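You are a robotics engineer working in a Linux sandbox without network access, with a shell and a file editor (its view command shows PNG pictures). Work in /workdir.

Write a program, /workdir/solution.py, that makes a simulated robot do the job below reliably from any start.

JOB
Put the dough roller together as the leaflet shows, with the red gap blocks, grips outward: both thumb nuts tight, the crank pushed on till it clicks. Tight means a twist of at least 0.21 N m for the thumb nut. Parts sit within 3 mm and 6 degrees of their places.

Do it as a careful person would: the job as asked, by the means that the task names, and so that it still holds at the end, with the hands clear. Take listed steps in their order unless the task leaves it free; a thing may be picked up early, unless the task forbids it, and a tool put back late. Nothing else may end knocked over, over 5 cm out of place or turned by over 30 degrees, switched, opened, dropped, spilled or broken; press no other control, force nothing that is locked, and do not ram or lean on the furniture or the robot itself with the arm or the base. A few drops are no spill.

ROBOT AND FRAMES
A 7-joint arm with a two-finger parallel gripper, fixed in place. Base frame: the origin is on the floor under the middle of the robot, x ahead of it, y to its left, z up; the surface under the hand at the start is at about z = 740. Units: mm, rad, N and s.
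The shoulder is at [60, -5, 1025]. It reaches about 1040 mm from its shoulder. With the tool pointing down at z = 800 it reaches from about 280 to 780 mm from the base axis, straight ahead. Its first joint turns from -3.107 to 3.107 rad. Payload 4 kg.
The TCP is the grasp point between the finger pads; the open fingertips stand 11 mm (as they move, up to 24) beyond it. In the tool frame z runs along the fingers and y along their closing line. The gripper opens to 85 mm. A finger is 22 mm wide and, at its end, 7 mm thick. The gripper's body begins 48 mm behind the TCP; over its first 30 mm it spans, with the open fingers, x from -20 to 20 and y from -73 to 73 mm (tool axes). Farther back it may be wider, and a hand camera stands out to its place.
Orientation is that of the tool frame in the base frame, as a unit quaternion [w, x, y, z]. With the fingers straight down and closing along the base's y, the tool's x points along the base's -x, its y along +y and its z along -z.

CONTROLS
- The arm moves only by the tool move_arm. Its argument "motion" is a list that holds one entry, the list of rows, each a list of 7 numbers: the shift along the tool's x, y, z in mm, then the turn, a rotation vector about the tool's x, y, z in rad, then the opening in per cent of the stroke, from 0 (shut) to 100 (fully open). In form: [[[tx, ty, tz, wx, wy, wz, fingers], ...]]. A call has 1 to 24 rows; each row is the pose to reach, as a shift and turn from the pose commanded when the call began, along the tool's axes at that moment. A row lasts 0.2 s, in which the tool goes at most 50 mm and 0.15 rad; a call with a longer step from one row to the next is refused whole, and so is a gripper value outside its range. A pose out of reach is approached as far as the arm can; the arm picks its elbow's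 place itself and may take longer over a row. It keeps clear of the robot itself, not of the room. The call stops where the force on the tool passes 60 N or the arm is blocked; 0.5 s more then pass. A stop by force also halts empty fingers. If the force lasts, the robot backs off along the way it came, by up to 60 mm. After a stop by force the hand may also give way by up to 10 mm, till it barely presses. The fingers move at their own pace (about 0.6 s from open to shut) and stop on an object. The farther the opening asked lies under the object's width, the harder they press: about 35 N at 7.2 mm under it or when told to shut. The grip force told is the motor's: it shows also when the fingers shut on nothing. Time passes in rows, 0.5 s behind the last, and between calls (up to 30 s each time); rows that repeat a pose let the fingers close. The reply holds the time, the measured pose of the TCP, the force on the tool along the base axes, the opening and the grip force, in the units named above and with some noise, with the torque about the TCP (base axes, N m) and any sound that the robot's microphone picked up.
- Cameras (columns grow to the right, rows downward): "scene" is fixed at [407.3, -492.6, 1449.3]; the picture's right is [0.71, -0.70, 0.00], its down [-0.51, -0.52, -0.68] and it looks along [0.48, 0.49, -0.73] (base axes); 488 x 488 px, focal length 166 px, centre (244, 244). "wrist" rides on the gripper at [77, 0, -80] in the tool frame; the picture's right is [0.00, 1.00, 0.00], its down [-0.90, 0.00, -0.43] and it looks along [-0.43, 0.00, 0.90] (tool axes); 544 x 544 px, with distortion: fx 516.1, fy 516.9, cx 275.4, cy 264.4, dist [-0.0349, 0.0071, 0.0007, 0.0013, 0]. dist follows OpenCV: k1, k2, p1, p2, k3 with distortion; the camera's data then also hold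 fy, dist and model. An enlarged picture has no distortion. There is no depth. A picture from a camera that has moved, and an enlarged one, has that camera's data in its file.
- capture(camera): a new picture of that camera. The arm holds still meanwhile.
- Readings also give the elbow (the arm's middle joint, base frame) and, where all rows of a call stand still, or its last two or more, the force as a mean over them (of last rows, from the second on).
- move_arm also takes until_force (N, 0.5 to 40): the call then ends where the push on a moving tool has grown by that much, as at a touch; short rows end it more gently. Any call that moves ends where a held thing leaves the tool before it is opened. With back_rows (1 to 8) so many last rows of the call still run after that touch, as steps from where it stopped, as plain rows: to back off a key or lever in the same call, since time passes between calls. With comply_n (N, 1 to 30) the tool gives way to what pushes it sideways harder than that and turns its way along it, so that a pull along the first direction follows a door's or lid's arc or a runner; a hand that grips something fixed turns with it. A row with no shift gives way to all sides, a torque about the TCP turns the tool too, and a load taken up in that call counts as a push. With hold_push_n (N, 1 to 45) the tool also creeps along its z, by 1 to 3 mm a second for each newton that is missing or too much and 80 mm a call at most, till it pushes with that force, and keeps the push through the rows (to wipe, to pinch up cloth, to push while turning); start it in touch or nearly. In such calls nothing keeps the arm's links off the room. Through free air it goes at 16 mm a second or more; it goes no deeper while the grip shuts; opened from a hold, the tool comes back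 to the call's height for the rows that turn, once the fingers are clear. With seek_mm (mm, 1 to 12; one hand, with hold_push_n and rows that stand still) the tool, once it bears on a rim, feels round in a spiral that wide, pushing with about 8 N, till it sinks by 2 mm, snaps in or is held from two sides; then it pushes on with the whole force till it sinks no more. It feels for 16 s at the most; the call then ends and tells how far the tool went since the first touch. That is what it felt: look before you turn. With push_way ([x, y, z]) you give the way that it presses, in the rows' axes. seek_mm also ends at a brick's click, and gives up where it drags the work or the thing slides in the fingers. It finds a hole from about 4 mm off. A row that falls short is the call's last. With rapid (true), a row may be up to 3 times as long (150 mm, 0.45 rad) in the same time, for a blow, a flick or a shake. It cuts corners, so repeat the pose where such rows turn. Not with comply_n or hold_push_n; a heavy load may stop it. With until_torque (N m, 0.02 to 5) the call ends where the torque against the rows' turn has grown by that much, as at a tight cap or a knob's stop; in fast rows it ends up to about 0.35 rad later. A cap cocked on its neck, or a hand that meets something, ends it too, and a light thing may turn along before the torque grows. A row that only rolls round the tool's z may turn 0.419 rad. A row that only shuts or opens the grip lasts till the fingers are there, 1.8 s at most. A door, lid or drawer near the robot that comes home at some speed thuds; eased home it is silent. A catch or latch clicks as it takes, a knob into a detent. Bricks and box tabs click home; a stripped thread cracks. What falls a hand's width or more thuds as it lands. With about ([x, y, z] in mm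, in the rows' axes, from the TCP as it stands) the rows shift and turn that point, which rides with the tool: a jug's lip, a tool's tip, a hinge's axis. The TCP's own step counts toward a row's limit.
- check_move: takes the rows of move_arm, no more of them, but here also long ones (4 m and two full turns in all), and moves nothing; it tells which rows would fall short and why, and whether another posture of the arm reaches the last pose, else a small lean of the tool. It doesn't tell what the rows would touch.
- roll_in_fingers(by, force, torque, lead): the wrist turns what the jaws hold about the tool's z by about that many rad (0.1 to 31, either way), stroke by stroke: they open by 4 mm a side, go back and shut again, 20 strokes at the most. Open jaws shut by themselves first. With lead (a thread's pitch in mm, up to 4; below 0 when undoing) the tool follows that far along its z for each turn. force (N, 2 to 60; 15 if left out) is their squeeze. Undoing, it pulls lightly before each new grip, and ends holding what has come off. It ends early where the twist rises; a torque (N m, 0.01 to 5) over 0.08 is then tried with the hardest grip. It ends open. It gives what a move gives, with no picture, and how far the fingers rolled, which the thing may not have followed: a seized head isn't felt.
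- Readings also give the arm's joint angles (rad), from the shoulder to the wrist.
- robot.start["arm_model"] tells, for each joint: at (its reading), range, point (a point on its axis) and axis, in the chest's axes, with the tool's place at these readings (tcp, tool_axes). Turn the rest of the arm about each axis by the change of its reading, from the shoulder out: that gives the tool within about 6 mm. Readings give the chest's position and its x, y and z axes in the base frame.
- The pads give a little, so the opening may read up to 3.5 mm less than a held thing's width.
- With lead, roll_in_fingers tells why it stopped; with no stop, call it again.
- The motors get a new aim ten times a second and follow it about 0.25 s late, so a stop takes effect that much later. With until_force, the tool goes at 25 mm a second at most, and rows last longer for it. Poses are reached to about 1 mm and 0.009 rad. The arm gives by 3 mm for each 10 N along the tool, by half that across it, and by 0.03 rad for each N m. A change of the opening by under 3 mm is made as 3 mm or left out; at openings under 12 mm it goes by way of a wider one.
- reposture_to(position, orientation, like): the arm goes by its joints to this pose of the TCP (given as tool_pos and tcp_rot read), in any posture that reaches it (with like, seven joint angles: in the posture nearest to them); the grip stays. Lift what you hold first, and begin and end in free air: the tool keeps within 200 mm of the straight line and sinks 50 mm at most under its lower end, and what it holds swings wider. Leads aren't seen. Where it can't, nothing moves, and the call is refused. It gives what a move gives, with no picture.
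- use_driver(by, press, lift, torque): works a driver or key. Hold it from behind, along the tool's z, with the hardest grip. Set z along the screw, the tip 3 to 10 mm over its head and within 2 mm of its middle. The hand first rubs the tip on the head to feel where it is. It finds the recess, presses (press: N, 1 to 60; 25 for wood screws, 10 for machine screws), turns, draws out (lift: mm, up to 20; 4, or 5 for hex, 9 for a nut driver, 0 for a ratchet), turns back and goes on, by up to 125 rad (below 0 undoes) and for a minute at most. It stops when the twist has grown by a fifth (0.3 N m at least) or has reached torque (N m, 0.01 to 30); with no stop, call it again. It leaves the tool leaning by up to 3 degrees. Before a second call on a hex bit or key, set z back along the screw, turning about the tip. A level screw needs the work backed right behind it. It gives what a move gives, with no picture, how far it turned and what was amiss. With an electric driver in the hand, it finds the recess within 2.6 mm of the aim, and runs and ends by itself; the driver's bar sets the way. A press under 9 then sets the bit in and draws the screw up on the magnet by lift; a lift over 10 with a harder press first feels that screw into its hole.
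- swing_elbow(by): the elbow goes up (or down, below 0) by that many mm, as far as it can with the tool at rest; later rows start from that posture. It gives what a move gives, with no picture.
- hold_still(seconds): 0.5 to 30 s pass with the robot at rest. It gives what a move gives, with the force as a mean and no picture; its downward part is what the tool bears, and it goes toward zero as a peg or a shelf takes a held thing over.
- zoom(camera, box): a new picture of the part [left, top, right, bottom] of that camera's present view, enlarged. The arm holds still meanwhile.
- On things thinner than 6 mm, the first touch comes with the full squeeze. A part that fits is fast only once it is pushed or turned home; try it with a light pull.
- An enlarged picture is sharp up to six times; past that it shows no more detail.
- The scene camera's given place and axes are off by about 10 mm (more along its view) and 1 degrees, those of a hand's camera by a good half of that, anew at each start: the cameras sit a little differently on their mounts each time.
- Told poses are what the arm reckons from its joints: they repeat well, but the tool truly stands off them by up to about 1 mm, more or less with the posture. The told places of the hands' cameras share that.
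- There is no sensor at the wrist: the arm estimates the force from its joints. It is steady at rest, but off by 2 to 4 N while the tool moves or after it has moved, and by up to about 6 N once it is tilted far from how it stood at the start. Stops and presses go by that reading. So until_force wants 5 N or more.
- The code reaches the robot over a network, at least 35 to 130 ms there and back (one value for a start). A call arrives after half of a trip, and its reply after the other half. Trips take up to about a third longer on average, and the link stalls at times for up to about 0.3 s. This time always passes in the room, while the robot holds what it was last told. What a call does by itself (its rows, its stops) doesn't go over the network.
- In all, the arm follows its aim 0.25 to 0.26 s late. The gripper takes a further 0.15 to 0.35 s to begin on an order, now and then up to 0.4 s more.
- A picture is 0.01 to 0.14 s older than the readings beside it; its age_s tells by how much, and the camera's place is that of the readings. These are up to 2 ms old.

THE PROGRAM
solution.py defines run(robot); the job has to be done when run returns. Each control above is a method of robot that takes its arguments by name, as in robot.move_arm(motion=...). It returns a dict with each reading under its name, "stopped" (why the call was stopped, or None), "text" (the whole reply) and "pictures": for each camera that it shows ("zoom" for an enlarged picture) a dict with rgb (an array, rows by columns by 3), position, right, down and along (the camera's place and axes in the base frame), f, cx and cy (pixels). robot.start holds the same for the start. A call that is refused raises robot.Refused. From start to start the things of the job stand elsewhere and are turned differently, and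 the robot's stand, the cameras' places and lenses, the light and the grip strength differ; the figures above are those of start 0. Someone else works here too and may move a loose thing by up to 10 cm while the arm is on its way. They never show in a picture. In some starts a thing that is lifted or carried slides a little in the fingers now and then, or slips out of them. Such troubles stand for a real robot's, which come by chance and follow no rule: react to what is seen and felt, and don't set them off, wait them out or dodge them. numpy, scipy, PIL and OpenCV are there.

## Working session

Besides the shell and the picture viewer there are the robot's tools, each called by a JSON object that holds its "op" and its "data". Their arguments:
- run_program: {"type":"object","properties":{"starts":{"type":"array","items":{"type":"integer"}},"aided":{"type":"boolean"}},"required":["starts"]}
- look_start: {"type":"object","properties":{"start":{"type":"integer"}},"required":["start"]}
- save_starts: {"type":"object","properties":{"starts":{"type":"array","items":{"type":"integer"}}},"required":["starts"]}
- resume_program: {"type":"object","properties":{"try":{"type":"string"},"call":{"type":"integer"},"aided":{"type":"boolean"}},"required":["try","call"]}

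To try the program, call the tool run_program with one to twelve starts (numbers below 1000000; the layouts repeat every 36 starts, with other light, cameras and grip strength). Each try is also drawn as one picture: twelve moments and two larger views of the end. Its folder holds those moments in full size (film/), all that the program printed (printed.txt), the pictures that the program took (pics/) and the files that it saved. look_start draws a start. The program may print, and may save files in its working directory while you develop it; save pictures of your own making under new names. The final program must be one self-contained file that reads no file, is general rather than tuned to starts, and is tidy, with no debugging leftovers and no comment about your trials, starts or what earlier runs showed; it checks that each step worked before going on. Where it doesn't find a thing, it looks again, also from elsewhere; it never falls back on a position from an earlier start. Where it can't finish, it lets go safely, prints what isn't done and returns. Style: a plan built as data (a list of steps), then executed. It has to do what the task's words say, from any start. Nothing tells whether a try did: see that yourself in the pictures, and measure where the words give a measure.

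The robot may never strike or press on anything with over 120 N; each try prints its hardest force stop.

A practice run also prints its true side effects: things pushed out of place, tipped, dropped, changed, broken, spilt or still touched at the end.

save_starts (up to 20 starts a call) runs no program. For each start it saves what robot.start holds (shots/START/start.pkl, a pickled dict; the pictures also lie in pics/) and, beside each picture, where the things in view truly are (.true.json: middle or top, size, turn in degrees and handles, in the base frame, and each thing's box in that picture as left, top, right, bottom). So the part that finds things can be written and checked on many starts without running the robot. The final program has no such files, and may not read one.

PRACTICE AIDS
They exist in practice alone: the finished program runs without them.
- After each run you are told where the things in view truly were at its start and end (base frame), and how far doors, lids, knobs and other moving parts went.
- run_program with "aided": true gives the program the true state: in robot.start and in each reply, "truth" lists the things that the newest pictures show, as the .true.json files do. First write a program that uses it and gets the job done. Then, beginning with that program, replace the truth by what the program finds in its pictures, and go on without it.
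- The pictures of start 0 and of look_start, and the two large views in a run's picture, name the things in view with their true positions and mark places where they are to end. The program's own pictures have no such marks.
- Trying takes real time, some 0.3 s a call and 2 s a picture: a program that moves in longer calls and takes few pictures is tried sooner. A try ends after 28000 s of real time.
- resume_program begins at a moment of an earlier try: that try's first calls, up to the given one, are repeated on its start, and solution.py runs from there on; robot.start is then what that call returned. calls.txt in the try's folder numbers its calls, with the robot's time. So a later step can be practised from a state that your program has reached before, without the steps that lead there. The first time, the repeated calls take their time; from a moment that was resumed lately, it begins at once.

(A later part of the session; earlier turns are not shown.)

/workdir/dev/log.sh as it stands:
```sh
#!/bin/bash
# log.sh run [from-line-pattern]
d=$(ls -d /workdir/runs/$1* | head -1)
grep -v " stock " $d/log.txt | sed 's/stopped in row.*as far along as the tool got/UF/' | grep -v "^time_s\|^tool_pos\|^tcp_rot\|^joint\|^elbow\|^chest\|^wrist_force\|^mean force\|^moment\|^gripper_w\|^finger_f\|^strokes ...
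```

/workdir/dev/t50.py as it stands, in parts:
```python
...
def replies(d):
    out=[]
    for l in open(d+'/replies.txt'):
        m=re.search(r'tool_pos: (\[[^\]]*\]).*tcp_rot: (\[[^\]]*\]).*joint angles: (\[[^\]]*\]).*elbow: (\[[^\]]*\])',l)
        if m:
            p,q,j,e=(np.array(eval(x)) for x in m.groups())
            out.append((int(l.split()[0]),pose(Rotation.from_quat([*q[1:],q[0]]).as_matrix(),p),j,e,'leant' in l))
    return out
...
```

{"op": "run_program", "data": {"starts": [103,114,137,131,108,109,110,112,113,117,118,119]}}

```text
start 103: the program ran to its end; ended at 1097 s after 626 calls; force stops 0; side effects: none; picture: runs/030_start103/film.png
truly, at the start (base frame, mm): dough roller frame middle [662.0, -57.0, 813.0], turned -85.0 degrees; steel roller middle [714.0, -340.0, 768.0], turned 0.0 degrees; wooden roller middle [639.0, -350.0, 768.0], turned 0.0 degrees; feed table middle [523.0, -252.0, 775.0], turned 109.0 degrees; red gap block middle [575.0, 94.0, 750.0], turned -105.0 degrees; red gap block middle [665.0, 210.0, 764.0], turned 90.0 degrees; top bridge middle [522.0, 230.0, 765.0], turned 90.0 degrees; thumb nut middle [749.0, 235.0, 757.0], turned 74.0 degrees; thumb nut middle [699.0, 95.0, 747.0], turned -127.0 degrees; roller crank middle [604.0, 233.0, 761.0], turned 180.0 degrees; dough roller leaflet middle [351.0, -90.0, 873.0], turned 89.0 degrees; crank board middle [620.0, 230.0, 745.0], turned 90.0 degrees; blue gap block middle [665.0, 261.0, 763.0], turned -90.0 degrees
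truly, at the end (base frame, mm): dough roller frame middle [662.0, -57.0, 813.0], turned -85.0 degrees; steel roller middle [680.0, -65.0, 800.0], turned -175.0 degrees; wooden roller middle [678.0, -56.0, 840.0], turned 5.0 degrees; feed table middle [626.0, -60.0, 793.0], turned -85.0 degrees; red gap block middle [686.0, -137.0, 820.0], turned -85.0 degrees; top bridge middle [679.0, -56.0, 861.0], turned -85.0 degrees; thumb nut middle [693.0, 20.0, 877.0], turned 52.0 degrees; thumb nut middle [665.0, -132.0, 877.0], turned -52.0 degrees; roller crank middle [689.0, -174.0, 781.0], turned -177.0 degrees; roller board middle [620.0, -340.0, 755.0], turned 90.0 degrees; dough roller leaflet middle [351.0, -90.0, 873.0], turned 89.0 degrees

start 114: the program ran to its end; ended at 1010 s after 546 calls; force stops 0; side effects: none; picture: runs/030_start114/film.png
truly, at the start (base frame, mm): dough roller frame middle [612.0, -80.0, 813.0], turned -93.0 degrees; steel roller middle [713.0, -352.0, 768.0], turned 2.0 degrees; wooden roller middle [639.0, -364.0, 768.0], turned 2.0 degrees; feed table middle [560.0, -301.0, 789.0], turned -107.0 degrees; red gap block middle [661.0, 154.0, 764.0], turned -93.0 degrees; red gap block middle [549.0, 95.0, 750.0], turned 22.0 degrees; top bridge middle [523.0, 250.0, 765.0], turned 87.0 degrees; thumb nut middle [773.0, 175.0, 747.0], turned 87.0 degrees; thumb nut middle [695.0, 202.0, 757.0], turned 165.0 degrees; roller crank middle [605.0, 250.0, 761.0], turned 177.0 degrees; dough roller leaflet middle [355.0, -68.0, 873.0], turned 92.0 degrees
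truly, at the end (base frame, mm): dough roller frame middle [612.0, -80.0, 813.0], turned -93.0 degrees; steel roller middle [629.0, -91.0, 800.0], turned 177.0 degrees; wooden roller middle [629.0, -81.0, 840.0], turned -3.0 degrees; feed table middle [576.0, -78.0, 793.0], turned -93.0 degrees; red gap block middle [625.0, -163.0, 820.0], turned -93.0 degrees; top bridge middle [630.0, -81.0, 861.0], turned -93.0 degrees; thumb nut middle [654.0, -7.0, 877.0], turned 81.0 degrees; thumb nut middle [605.0, -155.0, 877.0], turned 83.0 degrees; roller crank middle [623.0, -200.0, 781.0], turned 176.0 degrees; roller board middle [619.0, -355.0, 755.0], turned 92.0 degrees; dough roller leaflet middle [355.0, -68.0, 873.0], turned 92.0 degrees

start 137: the program ran to its end; ended at 1001 s after 544 calls; force stops 0; side effects: none; picture: runs/030_start137/film.png
truly, at the start (base frame, mm): dough roller frame middle [568.0, -10.0, 813.0], turned 143.0 degrees; steel roller middle [665.0, -317.0, 768.0], turned -6.0 degrees; wooden roller middle [590.0, -319.0, 768.0], turned -6.0 degrees; feed table middle [493.0, -360.0, 789.0], turned -5.0 degrees; red gap block middle [505.0, 241.0, 764.0], turned -90.0 degrees; red gap block middle [675.0, 384.0, 764.0], turned 123.0 degrees; top bridge middle [461.0, 372.0, 760.0], turned 100.0 degrees; thumb nut middle [669.0, 196.0, 757.0], turned 39.0 degrees; thumb nut middle [763.0, 209.0, 747.0], turned 14.0 degrees; roller crank middle [556.0, 294.0, 761.0], turned -176.0 degrees; crank board middle [572.0, 292.0, 745.0], turned 94.0 degrees; blue gap block middle [614.0, 326.0, 763.0], turned -86.0 degrees; blue gap block middle [611.0, 383.0, 763.0], turned 94.0 degrees; dough roller leaflet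 middle [299.0, -7.0, 873.0], turned 91.0 degrees
truly, at the end (base frame, mm): dough roller frame middle [568.0, -10.0, 813.0], turned 143.0 degrees; steel roller middle [550.0, -19.0, 800.0], turned 53.0 degrees; wooden roller middle [558.0, -24.0, 840.0], turned 53.0 degrees; feed table middle [589.0, 19.0, 793.0], turned 143.0 degrees; red gap block middle [492.0, 25.0, 820.0], turned 143.0 degrees; top bridge middle [556.0, -24.0, 861.0], turned -37.0 degrees; thumb nut middle [509.0, 37.0, 877.0], turned 124.0 degrees; thumb nut middle [605.0, -85.0, 877.0], turned -97.0 degrees; roller crank middle [462.0, 47.0, 781.0], turned -123.0 degrees; dough roller leaflet middle [299.0, -7.0, 873.0], turned 91.0 degrees; crank board middle [572.0, 292.0, 745.0], turned 94.0 degrees

start 131: the program ran to its end; ended at 536 s after 430 calls; force stops 0; side effects: none; picture: runs/030_start131/film.png
truly, at the start (base frame, mm): dough roller frame middle [574.0, -123.0, 813.0], turned -113.0 degrees; steel roller middle [713.0, -417.0, 768.0], turned 5.0 degrees; wooden roller middle [639.0, -433.0, 768.0], turned 5.0 degrees; feed table middle [541.0, -455.0, 789.0], turned 170.0 degrees; red gap block middle [594.0, 91.0, 764.0], turned 10.0 degrees; top bridge middle [522.0, 180.0, 765.0], turned 90.0 degrees; thumb nut middle [805.0, 24.0, 747.0], turned 98.0 degrees; thumb nut middle [687.0, 70.0, 757.0], turned -73.0 degrees; roller crank middle [605.0, 183.0, 761.0], turned 180.0 degrees; dough roller leaflet middle [355.0, -110.0, 873.0], turned 90.0 degrees
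truly, at the end (base frame, mm): dough roller frame middle [574.0, -123.0, 813.0], turned -113.0 degrees; steel roller middle [586.0, -140.0, 800.0], turned -23.0 degrees; wooden roller middle [639.0, -433.0, 768.0], turned 5.0 degrees; feed table middle [541.0, -455.0, 789.0], turned 170.0 degrees; red gap block middle [435.0, -332.0, 756.0], turned 134.0 degrees; top bridge middle [522.0, 180.0, 765.0], turned 90.0 degrees; roller crank middle [605.0, 183.0, 761.0], turned 180.0 degrees; dough roller leaflet middle [355.0, -110.0, 873.0], turned 90.0 degrees; roller board middle [620.0, -425.0, 755.0], turned 95.0 degrees
Stopped: the arm fell short. Not done: red gap block into its slot, grip outward, crank side; red gap block into its slot, grip outward, other side; wooden roller into the slots; bridge onto the studs; thumb nut tight on its stud, crank side; thumb nut tight on its stud, other side; feed table into its sockets; crank pushed on till it clicks; crank's handle straight down.

start 108: the program ran to its end; ended at 972 s after 528 calls; force stops 0; side effects: none; picture: runs/030_start108/film.png
truly, at the start (base frame, mm): dough roller frame middle [535.0, -82.0, 813.0], turned 77.0 degrees; steel roller middle [664.0, -340.0, 768.0], turned 0.0 degrees; wooden roller middle [589.0, -350.0, 768.0], turned 0.0 degrees; feed table middle [437.0, -354.0, 770.0], turned -38.0 degrees; red gap block middle [454.0, 133.0, 764.0], turned 53.0 degrees; red gap block middle [555.0, 111.0, 750.0], turned 170.0 degrees; top bridge middle [452.0, 262.0, 765.0], turned -83.0 degrees; thumb nut middle [687.0, 147.0, 757.0], turned -149.0 degrees; thumb nut middle [628.0, 68.0, 747.0], turned 101.0 degrees; roller crank middle [554.0, 247.0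, 761.0], turned -178.0 degrees; dough roller leaflet middle [305.0, -63.0, 873.0], turned 92.0 degrees; crank board middle [570.0, 244.0, 745.0], turned 92.0 degrees; blue gap block middle [614.0, 277.0, 763.0], turned -88.0 degrees; blue gap block middle [612.0, 334.0, 763.0], turned 92.0 degrees
truly, at the end (base frame, mm): dough roller frame middle [535.0, -82.0, 813.0], turned 77.0 degrees; wooden roller middle [518.0, -79.0, 840.0], turned 168.0 degrees; feed table middle [570.0, -89.0, 793.0], turned 77.0 degrees; red gap block middle [500.0, -158.0, 820.0], turned -103.0 degrees; red gap block middle [536.0, 1.0, 820.0], turned 77.0 degrees; top bridge middle [519.0, -78.0, 861.0], turned -103.0 degrees; thumb nut middle [482.0, -147.0, 877.0], turned -158.0 degrees; thumb nut middle [554.0, -9.0, 877.0], turned 112.0 degrees; roller crank middle [543.0, 38.0, 781.0], turned 168.0 degrees; crank board middle [570.0, 244.0, 745.0], turned 92.0 degrees; dough roller leaflet middle [305.0, -63.0, 873.0], turned 92.0 degrees

start 109: the program ran to its end; ended at 1001 s after 521 calls; force stops 0; side effects: none; picture: runs/030_start109/film.png
truly, at the start (base frame, mm): dough roller frame middle [649.0, -40.0, 813.0], turned 86.0 degrees; steel roller middle [664.0, -295.0, 768.0], turned 3.0 degrees; wooden roller middle [590.0, -309.0, 768.0], turned 4.0 degrees; feed table middle [545.0, -407.0, 768.0], turned -53.0 degrees; top bridge middle [427.0, 382.0, 760.0], turned -74.0 degrees; roller crank middle [552.0, 306.0, 761.0], turned -177.0 degrees; dough roller leaflet middle [302.0, -9.0, 873.0], turned 92.0 degrees; roller board middle [570.0, -300.0, 755.0], turned 93.0 degrees
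truly, at the end (base frame, mm): dough roller frame middle [649.0, -40.0, 813.0], turned 86.0 degrees; steel roller middle [632.0, -29.0, 800.0], turned -4.0 degrees; wooden roller middle [631.0, -39.0, 840.0], turned -4.0 degrees; feed table middle [684.0, -42.0, 793.0], turned 86.0 degrees; red gap block middle [636.0, 43.0, 820.0], turned 87.0 degrees; top bridge middle [632.0, -38.0, 861.0], turned 87.0 degrees; thumb nut middle [656.0, 35.0, 877.0], turned 4.0 degrees; roller crank middle [639.0, 80.0, 781.0], turned -4.0 degrees; crank board middle [568.0, 303.0, 745.0], turned 93.0 degrees; dough roller leaflet middle [302.0, -9.0, 873.0], turned 92.0 degrees

start 110: the program ran to its end; ended at 1493 s after 961 calls; force stops 0; side effects: none; picture: runs/030_start110/film.png
truly, at the start (base frame, mm): dough roller frame middle [538.0, -65.0, 813.0], turned -64.0 degrees; steel roller middle [664.0, -387.0, 768.0], turned 0.0 degrees; wooden roller middle [589.0, -397.0, 768.0], turned 0.0 degrees; feed table middle [470.0, -425.0, 789.0], turned -170.0 degrees; red gap block middle [489.0, 244.0, 764.0], turned -111.0 degrees; red gap block middle [573.0, 257.0, 764.0], turned 79.0 degrees; top bridge middle [404.0, 223.0, 755.0], turned 88.0 degrees; thumb nut middle [651.0, 87.0, 757.0], turned -91.0 degrees; thumb nut middle [708.0, 42.0, 747.0], turned 173.0 degrees; roller crank middle [554.0, 183.0, 761.0], turned -180.0 degrees; dough roller leaflet middle [298.0, -119.0, 873.0], turned 90.0 degrees; crank board middle [570.0, 180.0, 745.0], turned 90.0 degrees; blue gap block middle [615.0, 211.0, 763.0], turned -90.0 degrees; blue gap block middle [615.0, 269.0, 763.0], turned 90.0 degrees
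truly, at the end (base frame, mm): dough roller frame middle [538.0, -65.0, 813.0], turned -64.0 degrees; steel roller middle [558.0, -65.0, 800.0], turned -154.0 degrees; wooden roller middle [553.0, -57.0, 840.0], turned 26.0 degrees; feed table middle [506.0, -81.0, 793.0], turned 117.0 degrees; red gap block middle [590.0, -130.0, 820.0], turned -64.0 degrees; top bridge middle [555.0, -58.0, 861.0], turned -64.0 degrees; thumb nut middle [569.0, -133.0, 877.0], turned -14.0 degrees; thumb nut middle [539.0, 19.0, 877.0], turned -157.0 degrees; roller crank middle [607.0, -163.0, 781.0], turned 27.0 degrees; roller board middle [570.0, -387.0, 755.0], turned 90.0 degrees; dough roller leaflet middle [297.0, -119.0, 873.0], turned 90.0 degrees; crank board middle [570.0, 180.0, 745.0], turned 90.0 degrees

start 112: the program ran to its end; ended at 1161 s after 699 calls; force stops 0; side effects: none; picture: runs/030_start112/film.png
truly, at the start (base frame, mm): dough roller frame middle [528.0, 7.0, 813.0], turned -122.0 degrees; steel roller middle [664.0, -240.0, 768.0], turned 0.0 degrees; wooden roller middle [589.0, -250.0, 768.0], turned 0.0 degrees; feed table middle [476.0, -309.0, 789.0], turned -15.0 degrees; red gap block middle [542.0, 244.0, 764.0], turned 63.0 degrees; red gap block middle [660.0, 400.0, 764.0], turned -69.0 degrees; top bridge middle [472.0, 330.0, 765.0], turned 90.0 degrees; thumb nut middle [734.0, 184.0, 747.0], turned -34.0 degrees; thumb nut middle [680.0, 294.0, 757.0], turned -44.0 degrees; roller crank middle [555.0, 333.0, 761.0], turned 180.0 degrees; dough roller leaflet middle [305.0, 40.0, 873.0], turned 90.0 degrees; crank board middle [570.0, 330.0, 745.0], turned 90.0 degrees; blue gap block middle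 [615.0, 361.0, 763.0], turned -90.0 degrees; blue gap block middle [615.0, 419.0, 763.0], turned 90.0 degrees
truly, at the end (base frame, mm): dough roller frame middle [528.0, 7.0, 813.0], turned -122.0 degrees; steel roller middle [538.0, -10.0, 800.0], turned 148.0 degrees; wooden roller middle [544.0, -2.0, 840.0], turned 148.0 degrees; feed table middle [498.0, 26.0, 793.0], turned 58.0 degrees; red gap block middle [500.0, -71.0, 820.0], turned -122.0 degrees; top bridge middle [544.0, -2.0, 861.0], turned 58.0 degrees; thumb nut middle [486.0, -55.0, 877.0], turned -143.0 degrees; thumb nut middle [600.0, 51.0, 877.0], turned -68.0 degrees; roller crank middle [479.0, -102.0, 781.0], turned 148.0 degrees; roller board middle [570.0, -240.0, 755.0], turned 90.0 degrees; dough roller leaflet middle [305.0, 40.0, 873.0], turned 90.0 degrees

start 113: the program ran to its end; ended at 916 s after 489 calls; force stops 0; side effects: none; picture: runs/030_start113/film.png
truly, at the start (base frame, mm): dough roller frame middle [613.0, -135.0, 813.0], turned 76.0 degrees; steel roller middle [714.0, -390.0, 768.0], turned 0.0 degrees; wooden roller middle [639.0, -400.0, 768.0], turned 0.0 degrees; feed table middle [506.0, -345.0, 789.0], turned -106.0 degrees; red gap block middle [617.0, 51.0, 750.0], turned 44.0 degrees; red gap block middle [617.0, 256.0, 764.0], turned -112.0 degrees; top bridge middle [472.0, 228.0, 760.0], turned -145.0 degrees; thumb nut middle [736.0, 192.0, 757.0], turned -97.0 degrees; thumb nut middle [701.0, 28.0, 747.0], turned 122.0 degrees; roller crank middle [605.0, 183.0, 761.0], turned 180.0 degrees; dough roller leaflet middle [355.0, -110.0, 873.0], turned 90.0 degrees; crank board middle [620.0, 180.0, 745.0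], turned 90.0 degrees; blue gap block middle [665.0, 211.0, 763.0], turned -90.0 degrees; blue gap block middle [665.0, 269.0, 763.0], turned 90.0 degrees
truly, at the end (base frame, mm): dough roller frame middle [613.0, -135.0, 813.0], turned 76.0 degrees; steel roller middle [598.0, -122.0, 800.0], turned -14.0 degrees; wooden roller middle [595.0, -130.0, 840.0], turned -14.0 degrees; feed table middle [647.0, -143.0, 793.0], turned -104.0 degrees; red gap block middle [615.0, -51.0, 820.0], turned 76.0 degrees; red gap block middle [577.0, -211.0, 820.0], turned -104.0 degrees; top bridge middle [596.0, -131.0, 861.0], turned -103.0 degrees; thumb nut middle [559.0, -199.0, 877.0], turned -73.0 degrees; thumb nut middle [633.0, -63.0, 877.0], turned -172.0 degrees; roller crank middle [624.0, -15.0, 781.0], turned -148.0 degrees; crank board middle [620.0, 180.0, 745.0], turned 90.0 degrees; dough roller leaflet middle [355.0, -110.0, 873.0], turned 90.0 degrees; blue gap block middle [665.0, 269.0, 763.0], turned 90.0 degrees; roller board middle [620.0, -390.0, 755.0], turned 90.0 degrees

start 117: the program ran to its end; ended at 1030 s after 567 calls; force stops 0; side effects: none; picture: runs/030_start117/film.png
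truly, at the start (base frame, mm): dough roller frame middle [661.0, 84.0, 813.0], turned -90.0 degrees; steel roller middle [538.0, 409.0, 768.0], turned 178.0 degrees; wooden roller middle [613.0, 416.0, 768.0], turned 178.0 degrees; feed table middle [754.0, 297.0, 762.0], turned -97.0 degrees; red gap block middle [514.0, -239.0, 764.0], turned -169.0 degrees; red gap block middle [647.0, -82.0, 764.0], turned -111.0 degrees; top bridge middle [732.0, -165.0, 765.0], turned -90.0 degrees; thumb nut middle [558.0, -115.0, 757.0], turned -104.0 degrees; thumb nut middle [475.0, -121.0, 747.0], turned 149.0 degrees; roller crank middle [650.0, -169.0, 761.0], turned 0.0 degrees; blue gap block middle [589.0, -197.0, 763.0], turned 90.0 degrees; blue gap block middle [590.0, -255.0, 763.0], turned -90.0 degrees; crank board middle [634.0, -165.0, 745.0], turned -90.0 degrees
truly, at the end (base frame, mm): dough roller frame middle [661.0, 84.0, 813.0], turned -90.0 degrees; steel roller middle [678.0, 75.0, 800.0], turned 180.0 degrees; wooden roller middle [679.0, 84.0, 840.0], turned -180.0 degrees; feed table middle [625.0, 84.0, 793.0], turned -90.0 degrees; red gap block middle [678.0, 2.0, 820.0], turned -91.0 degrees; top bridge middle [678.0, 85.0, 861.0], turned 90.0 degrees; thumb nut middle [658.0, 9.0, 877.0], turned -98.0 degrees; thumb nut middle [698.0, 159.0, 877.0], turned 146.0 degrees; roller crank middle [678.0, -34.0, 781.0], turned 180.0 degrees; crank board middle [634.0, -165.0, 745.0], turned -90.0 degrees; blue gap block middle [589.0, -197.0, 763.0], turned 90.0 degrees; blue gap block middle [590.0, -255.0, 763.0], turned -90.0 degrees; dough roller leaflet middle [899.0, 129.0, 873.0], turned -91.0 degrees

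start 118: the program ran to its end; ended at 1013 s after 536 calls; force stops 0; side effects: none; picture: runs/030_start118/film.png
truly, at the start (base frame, mm): dough roller frame middle [608.0, 31.0, 813.0], turned -173.0 degrees; steel roller middle [712.0, -273.0, 768.0], turned -4.0 degrees; wooden roller middle [637.0, -278.0, 768.0], turned -4.0 degrees; feed table middle [556.0, -220.0, 789.0], turned 81.0 degrees; red gap block middle [658.0, 257.0, 764.0], turned -90.0 degrees; red gap block middle [600.0, 251.0, 764.0], turned -25.0 degrees; top bridge middle [507.0, 335.0, 765.0], turned 90.0 degrees; thumb nut middle [762.0, 192.0, 747.0], turned 175.0 degrees; thumb nut middle [710.0, 183.0, 747.0], turned 39.0 degrees; roller crank middle [598.0, 350.0, 761.0], turned 180.0 degrees; dough roller leaflet middle [347.0, 5.0, 873.0], turned 90.0 degrees; crank board middle [613.0, 346.0, 745.0], turned 90.0 degrees
truly, at the end (base frame, mm): dough roller frame middle [608.0, 31.0, 813.0], turned -173.0 degrees; steel roller middle [601.0, 12.0, 800.0], turned 97.0 degrees; wooden roller middle [610.0, 14.0, 840.0], turned 97.0 degrees; feed table middle [604.0, 66.0, 793.0], turned -173.0 degrees; red gap block middle [529.0, 3.0, 820.0], turned -172.0 degrees; top bridge middle [610.0, 14.0, 861.0], turned 7.0 degrees; thumb nut middle [687.0, 3.0, 877.0], turned 67.0 degrees; thumb nut middle [533.0, 24.0, 877.0], turned 1.0 degrees; roller crank middle [492.0, -2.0, 781.0], turned 80.0 degrees; dough roller leaflet middle [347.0, 5.0, 873.0], turned 90.0 degrees; roller board middle [618.0, -267.0, 755.0], turned 86.0 degrees

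start 119: the program ran to its end; ended at 906 s after 453 calls; force stops 0; side effects: none; picture: runs/030_start119/film.png
truly, at the start (base frame, mm): dough roller frame middle [610.0, -66.0, 813.0], turned 166.0 degrees; steel roller middle [661.0, -339.0, 768.0], turned -1.0 degrees; wooden roller middle [586.0, -348.0, 768.0], turned -1.0 degrees; feed table middle [469.0, -360.0, 789.0], turned -105.0 degrees; red gap block middle [592.0, 112.0, 764.0], turned 161.0 degrees; red gap block middle [511.0, 140.0, 764.0], turned -90.0 degrees; top bridge middle [426.0, 287.0, 760.0], turned 118.0 degrees; thumb nut middle [728.0, 88.0, 747.0], turned -167.0 degrees; thumb nut middle [664.0, 211.0, 757.0], turned 66.0 degrees; roller crank middle [544.0, 228.0, 761.0], turned 180.0 degrees; crank board middle [559.0, 225.0, 745.0], turned 90.0 degrees; dough roller leaflet middle [305.0, -60.0, 873.0], turned 90.0 degrees; blue gap block middle [604.0, 256.0, 763.0], turned -90.0 degrees; blue gap block middle [605.0, 313.0, 763.0], turned 90.0 degrees
truly, at the end (base frame, mm): dough roller frame middle [610.0, -66.0, 813.0], turned 166.0 degrees; steel roller middle [596.0, -81.0, 800.0], turned 76.0 degrees; wooden roller middle [606.0, -83.0, 840.0], turned 76.0 degrees; feed table middle [618.0, -31.0, 793.0], turned -14.0 degrees; red gap block middle [526.0, -63.0, 820.0], turned 166.0 degrees; top bridge middle [605.0, -83.0, 861.0], turned -14.0 degrees; thumb nut middle [538.0, -45.0, 877.0], turned 120.0 degrees; thumb nut middle [674.0, -120.0, 877.0], turned 38.0 degrees; roller crank middle [490.0, -54.0, 781.0], turned 75.0 degrees; dough roller leaflet middle [305.0, -60.0, 873.0], turned 90.0 degrees; roller board middle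 [566.0, -338.0, 755.0], turned 89.0 degrees; crank board middle [559.0, 225.0, 745.0], turned 90.0 degrees
```

```bash
cd /workdir; for d in runs/030_*; do echo "$d leant=$(grep -c 'leant on' $d/replies.txt) blocked=$(grep -c 'was blocked' $d/replies.txt) $(grep -o 'hardest press[^|]*' $d/replies.txt | tail -1) swings=$(grep -c swing_elbow $d/replies.txt) repost=$(grep -c reposture_to $d/replies.txt) troubles=$(grep -c TROUBLE $d/log.txt)"; done; W=170 dev/log.sh 030_start131 | grep -v "frame 0\.\|stock" | awk '$1>=60' | cut -c1-185
```

```text
runs/030_start103 leant=0 blocked=0  swings=64 repost=1 troubles=1
runs/030_start108 leant=0 blocked=0  swings=50 repost=0 troubles=0
runs/030_start109 leant=0 blocked=0  swings=43 repost=1 troubles=0
runs/030_start110 leant=0 blocked=0  swings=93 repost=0 troubles=5
runs/030_start112 leant=0 blocked=0  swings=71 repost=0 troubles=4
runs/030_start113 leant=0 blocked=0  swings=41 repost=0 troubles=0
runs/030_start114 leant=0 blocked=0  swings=45 repost=0 troubles=1
runs/030_start117 leant=0 blocked=0  swings=35 repost=0 troubles=1
runs/030_start118 leant=0 blocked=0  swings=37 repost=0 troubles=1
runs/030_start119 leant=0 blocked=0  swings=42 repost=0 troubles=0
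runs/030_start131 leant=0 blocked=0  swings=46 repost=0 troubles=7
runs/030_start137 leant=0 blocked=0  swings=47 repost=0 troubles=0
  67   108s c39 inspect steel roller 0.56 <714.9 -426.3 767.4 yaw96 tilt1>
  70   108s c40 plan steel roller site 1 width 36 cost 12.00 14.27 3.81 lean 12.14 12.75 roll -51.04 84.46 early 0 open 54 54 tries 0 55 chain 1
  75   115s c40 before grasp 0.53 [-0.2 0.4 0.2 | 0.3 0.0 -0.1]
  79   122s c40 gripped 35.50 35.00 [-0.7 -0.3 -0.4] [0.6 -0.2 -0.0 | -0.1 0.2 -0.1]
  80   123s c40 lifted 35.50 [-0.5 0.3 -3.5]
  91   137s c41 in hand 0.62 [-0.3 0.2 0.0 | 0.0 0.0 -0.1] or 0.69
  93   143s c41 fed in -0.91 [-0.9 -0.7 -0.1] None
 103   153s c42 at seat? steel roller 0.77 0.91 0.80
 103   153s c42 STEP red gap block into its slot, grip outward, crank side 
 112   162s c43 inspect red block 0.85 <594.2 90.4 751.3 yaw10 tilt0>
 115   162s c45 plan red block site 1 width 14 cost 0.00 4.00 3.38 lean 20.04 19.97 roll 0.09 -76.84 early 0 open 32 32 tries 0 8 chain 1
 120   170s c45 before grasp 0.89 [-0.1 0.2 0.0 | -0.1 -0.0 0.0]
 124   177s c45 gripped 13.90 34.60 [1.7 -0.6 2.2] [0.4 -0.2 -0.1 | -0.0 0.0 -0.1]
 125   178s c45 lifted 13.90 [-0.4 -1.1 -0.5]
 129   182s c45 SOUND ['heard: thud']
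 129   182s c45 TROUBLE stopped in row 5: the held thing left the tool <585.4 -58.7 918.4 yaw-47 tilt169>
 141   196s c54 inspect red block 0.08 <560.0 -73.4 751.8 yaw56 tilt40>
 181   240s c67 find again red block 0.66 <457.1 38.5 749.9 yaw100 tilt91>
 193   263s c68 inspect red block 0.82 <458.0 38.5 750.6 yaw100 tilt90>
 196   263s c70 plan red block site 18 width 32.00 cost 8.11 8.01 4.30 lean 15.95 15.00 roll 6.52 -102.87 early 2 open 50.00 50.00 tries 0 191 chain 3
 200   269s c70 before grasp 0.80 [-0.3 0.1 0.3 | 0.0 -0.3 0.1]
 204   276s c70 gripped 32.50 34.60 [0.4 0.0 0.9] [-0.1 0.8 0.4 | -0.1 0.1 -0.2]
 205   278s c70 lifted 32.50 [0.3 -0.2 0.6]
 218   294s c70 in hand 0.55 [-0.6 0.1 0.2 | 0.2 1.9 -0.1] or 0.62
 219   297s c70 fed in -0.42 [0.8 -1.0 0.1] UF
 229   306s c72 inspect red block 0.81 <356.5 -459.0 750.5 yaw-80 tilt89>
 232   306s c73 plan red block site 5 width 32.00 cost 12.15 13.85 8.74 lean 44.31 45.00 roll 96.04 -67.82 early 2 open 50.00 50.00 tries 0 66 chain 2
 238   316s c73 before grasp 0.84 [-0.0 0.6 -0.0 | -0.2 -0.1 -0.4]
 242   323s c73 gripped 32.50 35.10 [-0.2 -0.7 0.0] [-0.3 0.1 0.4 | -0.2 -0.2 0.4]
 243   324s c73 lifted 32.50 [0.6 0.6 -0.9]
 252   334s c73 in hand 0.76 [-1.3 -0.0 -0.6 | -0.0 1.0 0.1] or 0.86 SLID [-2.1 -0.1 0.8 | 0.0 2.7 -0.0]
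 252   334s c73 new hold None
 252   334s c73 TROUBLE the red block can't be brought to its place <328.8 -469.8 793.3 yaw-150 tilt135>
 267   350s c83 inspect red block 0.39 <325.3 -468.8 755.6 yaw179 tilt90>
 309   400s c96 find again red block 0.70 <314.5 -470.7 749.4 yaw165 tilt89>
 323   431s c98 inspect red block 0.83 <314.5 -470.5 750.9 yaw166 tilt90>
 326   431s c99 plan red block site 37 width 27.90 cost 22.02 12.12 5.53 lean 56.43 30.00 roll 77.56 -56.27 early 2 open 45.90 45.90 tries 0 196 chain 2
 332   442s c99 before grasp 0.79 [0.3 0.9 0.1 | -0.2 0.0 -0.1]
 336   449s c99 gripped 28.10 34.70 [1.2 0.2 -0.3] [0.2 0.2 -0.3 | 0.1 0.4 0.1]
 337   450s c99 lifted 28.10 [1.1 -0.1 -1.0]
 347   461s c99 in hand 0.77 [-1.1 0.2 -0.4 | 0.3 0.3 0.1] or 0.75
 348   464s c99 fed in -0.20 [-1.5 -1.0 0.6] UF
 359   475s c101 inspect red block 0.79 <352.6 -471.5 756.6 yaw-50 tilt88>
 362   475s c102 plan red block site 1 width 14 cost 0.00 8.72 6.02 lean 47.67 39.97 roll 32.65 -67.39 early 0 open 32 32 tries 0 2 chain 1
 368   486s c102 before grasp 0.60 [0.7 0.5 0.1 | -0.2 0.2 -0.7]
 372   492s c102 gripped 13.90 35.00 [0.6 -0.7 -0.8] [-0.0 0.2 -0.6 | 0.1 0.2 0.1]
 373   494s c102 lifted 13.90 [1.5 -1.0 0.5]
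 382   510s c102 TROUBLE the arm fell short <436.9 -367.5 956.0 yaw-74 tilt144>
 397   524s c103 TROUBLE the arm fell short <437.1 -384.2 924.3 yaw-54 tilt144>
 408   528s c104 TROUBLE the arm fell short <439.4 -365.2 928.6 yaw-32 tilt144>
 419   532s c104 TROUBLE the arm fell short <441.7 -348.2 933.9 yaw-5 tilt144>
 430   536s c105 TROUBLE the arm fell short <445.0 -330.0 938.3 yaw24 tilt144>
```

```bash
cd /workdir; for d in runs/030_*; do [ $d = runs/030_start131 ] || grep -H "TROUBLE\|REFUSED\|CRASH" $d/log.txt | sed 's/runs.030_start//; s/.log.txt//' | cut -c1-150; done
```

```text
103: 156   202s c55 TROUBLE the red block is no longer where it was <403.7 291.2 802.6 yaw121 tilt112>
110: 126   177s c53 TROUBLE stopped in row 1: the held thing left the tool <480.9 220.5 819.4 yaw-111 tilt160>
110: 391   487s c84 TROUBLE stopped in row 4: the held thing left the tool <417.3 184.7 874.1 yaw69 tilt166>
110: 481   587s c99 TROUBLE stopped in row 1: the held thing left the tool <651.7 86.0 801.1 yaw5 tilt179>
110: 547   829s c103 TROUBLE the fingers missed the thumb nut <709.6 42.6 822.9 yaw-60 tilt180>
110: 848  1359s c172 TROUBLE the fingers missed the feed table <193.5 -424.5 825.9 yaw-170 tilt130>
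112:  86   121s c40 TROUBLE stopped in row 6: the held thing left the tool <573.2 -66.1 925.4 yaw19 tilt172>
112: 229   282s c56 TROUBLE the fingers missed the red block <675.8 360.8 840.2 yaw-69 tilt160>
112: 485   743s c84 TROUBLE stopped in row 5: the held thing left the tool <649.2 195.0 811.8 yaw33 tilt180>
112: 602  1051s c97 TROUBLE the feed table didn't come along <531.8 -315.1 859.9 yaw-105 tilt178>
114: 261   338s c63 TROUBLE stopped in row 5: the held thing left the tool <635.6 -281.7 885.1 yaw-90 tilt172>
117: 120   162s c45 TROUBLE the red block is no longer where it was <632.7 -120.1 840.0 yaw-111 tilt161>
118: 397   830s c68 TROUBLE stopped in row 4: the held thing left the tool <573.6 -185.3 887.6 yaw14 tilt173>
```

```bash
cd /workdir; awk '$1>=372 && $1<=430' runs/030_start131/replies.txt | sed -E 's/tcp_rot.*joint angles/ja/; s/\| joints allow[^|]*//; s/\| chest position.*chest axes[^|]*//; s/time_s: //; s/tool_pos: //' | cut -c1-300 | head -48; for r in 024 028 030; do echo $r $(cat runs/${r}_*/log.txt | grep -c "left the tool\|didn't come along\|slipped out") $(cat runs/${r}_*/log.txt | grep -c " lifted ") $(ls -d runs/${r}_* | wc -l); done
```

```text
372 move_arm {} 492.3 | [328.3, -449.1, 787.2] | ja: [-1.372, 0.834, -0.147, 2.295, 0.469, -0.757, 0.12] | elbow: [116.3, -306.1, 1308.2] 
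373 move_arm {'until_force': 22} 493.7 | [328.1, -449.0, 807.5] | ja: [-1.386, 0.771, -0.166, 2.299, 0.489, -0.702, 0.089] | elbow: [108.9, -289.0, 1326.9] 
374 check_move {} every row is in reach
375 move_arm {} 496.0 | [328.1, -449.2, 930.9] | ja: [-1.642, 0.445, -0.485, 2.224, 0.773, -0.291, -0.278] | elbow: [41.1, -178.0, 1405.9] 
376 swing_elbow {'by': 300} 497.4 | [328.8, -448.7, 930.6] | ja: [-1.438, 0.407, -0.222, 2.232, 0.965, -0.384, -0.506] | elbow: [76.1, -163.9, 1411.9] | out of reach, approached as far as the arm can: row 1 
377 move_arm {} 500.2 | [378.0, -399.2, 1002.1] | ja: [-1.204, 0.234, -0.084, 1.974, 2.347, -0.532, -2.395] | elbow: [89.8, -93.0, 1434.1] 
378 move_arm {} 502.8 | [428.9, -349.1, 960.3] | ja: [-1.016, 0.389, 0.021, 1.817, 2.45, -0.787, -2.92] | elbow: [140.0, -138.9, 1413.9] 
379 move_arm {} 505.8 | [484.0, -295.5, 944.9] | ja: [-0.206, 1.018, 1.487, 1.567, 1.77, -1.892, -3.056] | elbow: [412.1, -85.0, 1240.0] 
380 swing_elbow {'by': 300} 506.7 | [483.9, -295.5, 944.7] | ja: [-0.206, 1.019, 1.487, 1.567, 1.77, -1.892, -3.056] | elbow: [412.1, -85.0, 1240.0] | out of reach, approached as far as the arm can: row 1 
381 move_arm {} 508.3 | [486.2, -293.8, 945.7] | ja: [-0.201, 1.124, 1.628, 1.557, 1.669, -2.04, -3.065] | elbow: [432.0, -88.0, 1200.9] | out of reach, approached as far as the arm can: row 1 (row 1: joint 6, 7 at its end (1 is at the shoulder); short by 16.0 mm and 0.105 rad) 
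382 move_arm {} 510.1 | [436.9, -367.5, 956.0] | ja: [-0.312, 0.88, 1.428, 1.784, 1.705, -1.663, -2.391] | elbow: [368.8, -111.0, 1288.0] 
383 move_arm {'until_force': 7} 514.6 | [464.3, -397.9, 878.2] | ja: [-0.389, 1.042, 1.297, 1.728, 1.55, -1.602, -2.356] | elbow: [395.1, -148.3, 1231.9] 
384 move_arm {} 516.0 | [464.0, -397.5, 879.1] | ja: [-0.391, 1.04, 1.295, 1.724, 1.555, -1.606, -2.351] | elbow: [395.0, -149.1, 1231.9] 
385 move_arm {} 517.4 | [434.4, -401.4, 919.3] | ja: [-0.417, 0.97, 1.356, 1.723, 1.635, -1.667, -2.347] | elbow: [376.1, -152.0, 1256.9] 
386 move_arm {} 519.1 | [434.7, -401.7, 919.6] | ja: [-0.417, 0.97, 1.354, 1.723, 1.635, -1.667, -2.347] | elbow: [376.1, -152.0, 1256.9] 
387 check_move {} would fall short: row 3 (row 3: joint 4 at its end (1 is at the shoulder); short by 90.0 mm and 0.279 rad; no clear posture reaches the last pose from here; it does with the tool turned by [0.122, 0.087, 0.209] rad about the base axes)
388 check_move {} would fall short: row 6, 7 (row 6: joint 4 at its end (1 is at the shoulder); short by 31.0 mm and 0.122 rad; no clear posture reaches the last pose from here; it does with the tool turned by [0.122, 0.087, 0.209] rad about the base axes)
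389 check_move {} would fall short: row 6, 7 (row 6: joint 4 at its end (1 is at the shoulder); short by 31.0 mm and 0.122 rad; no clear posture reaches the last pose from here; it does with the tool turned by [0.122, 0.087, 0.209] rad about the base axes)
390 check_move {} would fall short: row 7, 8 (row 7: joint 4 at its end (1 is at the shoulder); short by 41.0 mm and 0.157 rad; no clear posture reaches the last pose from here; it does with the tool turned by [0.122, 0.087, 0.209] rad about the base axes)
391 check_move {} would fall short: row 4, 5 (row 4: joint 4 at its end (1 is at the shoulder); short by 29.0 mm and 0.105 rad; no clear posture reaches the last pose from here; it does with the tool turned by [0.105, 0.175, 0.471] rad about the base axes)
392 check_move {} would fall short: row 7, 8 (row 7: joint 4 at its end (1 is at the shoulder); short by 43.0 mm and 0.192 rad; no clear posture reaches the last pose from here; it does with the tool turned by [0.105, 0.175, 0.471] rad about the base axes)
393 check_move {} would fall short: row 7, 8 (row 7: joint 4 at its end (1 is at the shoulder); short by 43.0 mm and 0.192 rad; no clear posture reaches the last pose from here; it does with the tool turned by [0.105, 0.175, 0.471] rad about the base axes)
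394 check_move {} would fall short: row 8, 9 (row 8: joint 4 at its end (1 is at the shoulder); short by 51.0 mm and 0.227 rad; no clear posture reaches the last pose from here; it does with the tool turned by [0.105, 0.175, 0.471] rad about the base axes)
395 check_move {} every row is in reach
396 move_arm {} 521.9 | [438.6, -375.3, 926.3] | ja: [-0.337, 0.92, 1.375, 1.819, 1.649, -1.618, -1.735] | elbow: [376.1, -122.1, 1275.0] 
397 move_arm {} 523.5 | [437.1, -384.2, 924.3] | ja: [-0.363, 0.941, 1.375, 1.782, 1.648, -1.639, -1.95] | elbow: [378.2, -131.9, 1268.0] 
398 check_move {} would fall short: row 3 (row 3: joint 4 at its end (1 is at the shoulder); short by 89.0 mm and 0.297 rad; no clear posture reaches the last pose from here; it does with the tool turned by [0.105, 0.175, 0.175] rad about the base axes)
399 check_move {} would fall short: row 7, 8 (row 7: joint 4 at its end (1 is at the shoulder); short by 22.0 mm and 0.087 rad; no clear posture reaches the last pose from here; it does with the tool turned by [0.105, 0.175, 0.175] rad about the base axes)
400 check_move {} would fall short: row 7, 8 (row 7: joint 4 at its end (1 is at the shoulder); short by 22.0 mm and 0.087 rad; no clear posture reaches the last pose from here; it does with the tool turned by [0.105, 0.175, 0.175] rad about the base axes)
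401 check_move {} would fall short: row 7, 8 (row 7: joint 4 at its end (1 is at the shoulder); short by 33.0 mm and 0.122 rad; no clear posture reaches the last pose from here; it does with the tool turned by [0.105, 0.175, 0.175] rad about the base axes)
402 check_move {} would fall short: row 4, 5 (row 4: joint 4 at its end (1 is at the shoulder); short by 25.0 mm and 0.087 rad; no clear posture reaches the last pose from here; it does with the tool turned by [0.087, 0.349, 0.384] rad about the base axes)
403 check_move {} would fall short: row 7, 8 (row 7: joint 4 at its end (1 is at the shoulder); short by 36.0 mm and 0.157 rad; no clear posture reaches the last pose from here; it does with the tool turned by [0.087, 0.349, 0.384] rad about the base axes)
404 check_move {} would fall short: row 7, 8 (row 7: joint 4 at its end (1 is at the shoulder); short by 36.0 mm and 0.157 rad; no clear posture reaches the last pose from here; it does with the tool turned by [0.087, 0.349, 0.384] rad about the base axes)
405 check_move {} would fall short: row 7, 8 (row 7: joint 4 at its end (1 is at the shoulder); short by 43.0 mm and 0.192 rad; no clear posture reaches the last pose from here; it does with the tool turned by [0.087, 0.349, 0.384] rad about the base axes)
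406 check_move {} every row is in reach
407 move_arm {} 526.3 | [441.5, -356.1, 932.0] | ja: [-0.269, 0.89, 1.408, 1.878, 1.658, -1.588, -1.33] | elbow: [376.0, -98.1, 1284.9] 
408 move_arm {} 527.9 | [439.4, -365.2, 928.6] | ja: [-0.295, 0.913, 1.405, 1.85, 1.655, -1.607, -1.531] | elbow: [378.9, -108.1, 1276.9] 
409 check_move {} would fall short: row 3 (row 3: joint 4 at its end (1 is at the shoulder); short by 86.0 mm and 0.279 rad; no clear posture reaches the last pose from here; it does with the tool turned by [0.07, 0.227, 0.105] rad about the base axes)
410 check_move {} would fall short: row 3, 4 (row 3: joint 4 at its end (1 is at the shoulder); short by 33.0 mm and 0.122 rad; no clear posture reaches the last pose from here; it does with the tool turned by [0.07, 0.227, 0.105] rad about the base axes)
411 check_move {} would fall short: row 3, 4 (row 3: joint 4 at its end (1 is at the shoulder); short by 33.0 mm and 0.122 rad; no clear posture reaches the last pose from here; it does with the tool turned by [0.07, 0.227, 0.105] rad about the base axes)
412 check_move {} would fall short: row 4, 5 (row 4: joint 4 at its end (1 is at the shoulder); short by 46.0 mm and 0.157 rad; no clear posture reaches the last pose from here; it does with the tool turned by [0.07, 0.227, 0.105] rad about the base axes)
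413 check_move {} would fall short: row 4, 5 (row 4: joint 4 at its end (1 is at the shoulder); short by 28.0 mm and 0.105 rad; no clear posture reaches the last pose from here; it does with the tool turned by [0.035, 0.471, 0.244] rad about the base axes)
414 check_move {} would fall short: row 5, 6 (row 5: joint 4 at its end (1 is at the shoulder); short by 52.0 mm and 0.244 rad; no clear posture reaches the last pose from here; it does with the tool turned by [0.035, 0.471, 0.244] rad about the base axes)
415 check_move {} would fall short: row 5, 6 (row 5: joint 4 at its end (1 is at the shoulder); short by 52.0 mm and 0.244 rad; no clear posture reaches the last pose from here; it does with the tool turned by [0.035, 0.471, 0.244] rad about the base axes)
416 check_move {} would fall short: row 6, 7 (row 6: joint 4 at its end (1 is at the shoulder); short by 65.0 mm and 0.279 rad; no clear posture reaches the last pose from here; it does with the tool turned by [0.035, 0.471, 0.244] rad about the base axes)
417 check_move {} every row is in reach
418 move_arm {} 530.6 | [443.7, -339.3, 936.4] | ja: [-0.209, 0.855, 1.426, 1.93, 1.672, -1.55, -0.92] | elbow: [372.9, -77.1, 1296.1] 
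419 move_arm {} 532.2 | [441.7, -348.2, 933.9] | ja: [-0.237, 0.876, 1.421, 1.901, 1.67, -1.569, -1.129] | elbow: [375.0, -87.8, 1289.0] 
024 4 108 10
028 9 132 12
030 9 122 12
```

View /workdir/runs/030_start131/film.png

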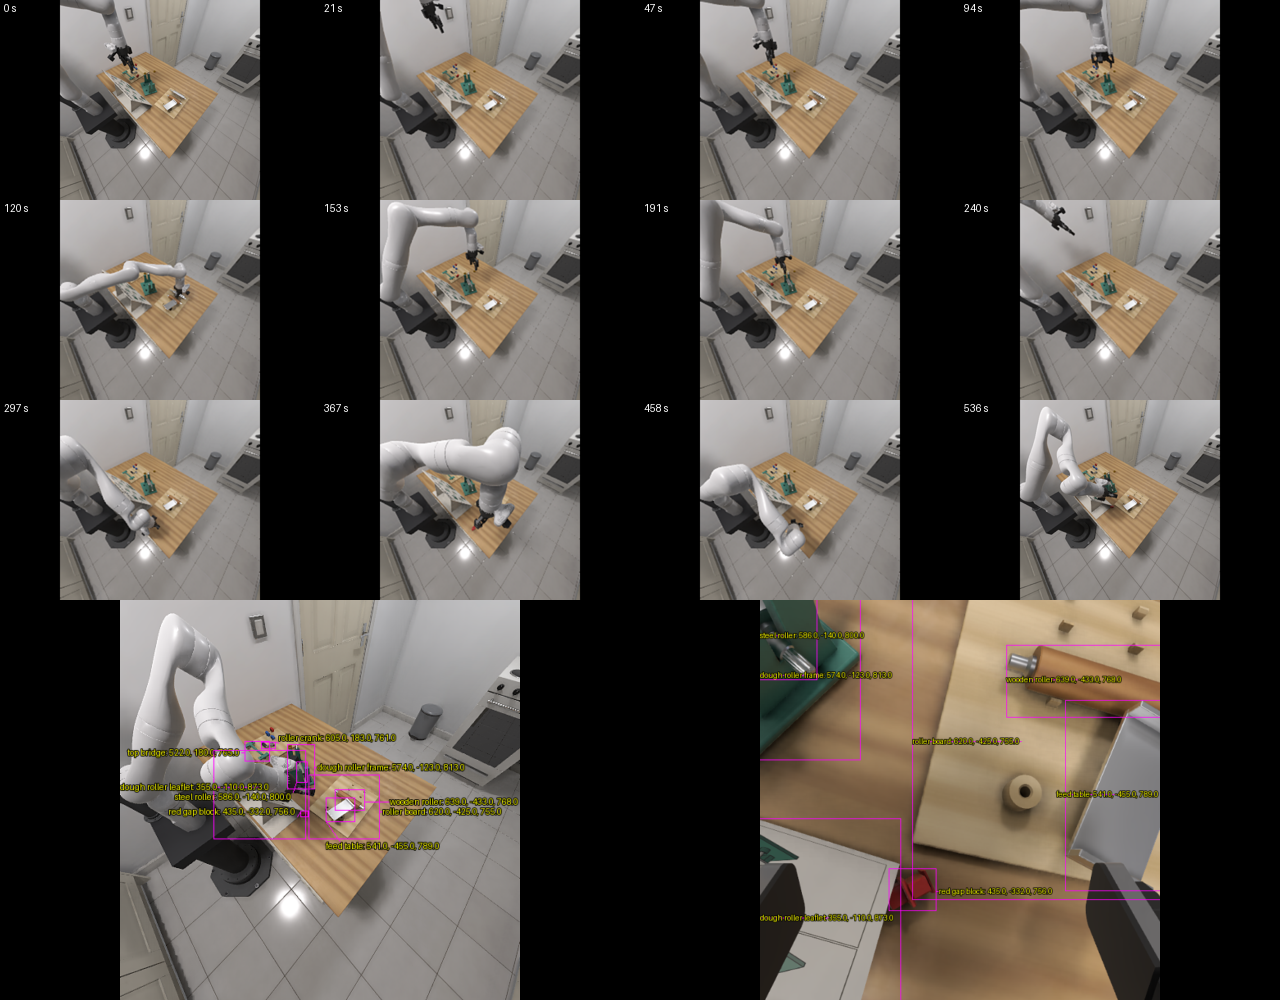

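```bash
cd /workdir; awk '$1==381||$1==383||$1==385||$1==396||$1==397' runs/030_start131/replies.txt | sed -E 's/\| chest position.*chest axes[^|]*//' | cut -c1-700; sed -n '394,398p' runs/030_start131/calls.txt | cut -c1-600; grep -h "out of reach" runs/0[23]*/replies.txt | grep move_arm | sed -E 's/.*(out of reach.*)/\1/' | sed -E 's/[0-9.]+/N/g' | sort | uniq -c | sort -rn | head
```

```text
381 move_arm {} time_s: 508.3 | tool_pos: [486.2, -293.8, 945.7] | tcp_rot: [0.262, -0.667, 0.697, -0.013] | wrist_force: [-0.1, -0.9, 0.2] | moment: [-0.01, -0.08, -0.01] | gripper_width: 13.9 | finger_force: 34.7 | joint angles: [-0.201, 1.124, 1.628, 1.557, 1.669, -2.04, -3.065] | elbow: [432.0, -88.0, 1200.9] | out of reach, approached as far as the arm can: row 1 (row 1: joint 6, 7 at its end (1 is at the shoulder); short by 16.0 mm and 0.105 rad) | joints allow a turn about the tool's z of: [0.0, -6.109] 
383 move_arm {'until_force': 7} time_s: 514.6 | tool_pos: [464.3, -397.9, 878.2] | tcp_rot: [-0.214, 0.771, -0.558, 0.22] | wrist_force: [0.0, -0.8, -0.3] | moment: [-0.1, 0.11, 0.05] | gripper_width: 13.9 | finger_force: 34.5 | joint angles: [-0.389, 1.042, 1.297, 1.728, 1.55, -1.602, -2.356] | elbow: [395.1, -148.3, 1231.9] | joints allow a turn about the tool's z of: [0.698, -5.411] 
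385 move_arm {} time_s: 517.4 | tool_pos: [434.4, -401.4, 919.3] | tcp_rot: [-0.215, 0.773, -0.555, 0.22] | wrist_force: [-0.3, -1.0, -1.6] | moment: [0.16, -0.25, 0.18] | gripper_width: 24.0 | finger_force: 0.1 | joint angles: [-0.417, 0.97, 1.356, 1.723, 1.635, -1.667, -2.347] | elbow: [376.1, -152.0, 1256.9] | joints allow a turn about the tool's z of: [0.698, -5.411] 
396 move_arm {} time_s: 521.9 | tool_pos: [438.6, -375.3, 926.3] | tcp_rot: [-0.133, 0.899, -0.308, 0.281] | wrist_force: [0.2, -1.5, -0.3] | moment: [0.14, -0.21, 0.17] | gripper_width: 85.2 | finger_force: 0.1 | joint angles: [-0.337, 0.92, 1.375, 1.819, 1.649, -1.618, -1.735] | elbow: [376.1, -122.1, 1275.0] | joints allow a turn about the tool's z of: [1.222, -4.712] 
397 move_arm {} time_s: 523.5 | tool_pos: [437.1, -384.2, 924.3] | tcp_rot: [-0.162, 0.866, -0.395, 0.261] | wrist_force: [0.7, -0.2, -0.7] | moment: [0.2, 0.01, 0.07] | gripper_width: 85.2 | finger_force: 0.2 | joint angles: [-0.363, 0.941, 1.375, 1.782, 1.648, -1.639, -1.95] | elbow: [378.2, -131.9, 1268.0] | joints allow a turn about the tool's z of: [1.047, -5.061] 
394 520.2 s check_move
395 520.3 s check_move
396 521.9 s move_arm
397 523.5 s move_arm
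398 523.6 s check_move
      1 out of reach, approached as far as the arm can: row N (row N: joint N, N at its end (N is at the shoulder); short by N mm and N rad) | joints allow a turn about the tool's z of: [N, -N] | chest position: [-N, -N, N] | chest axes: [[N, N, N], [N, N, N], [N, N, N]]
```

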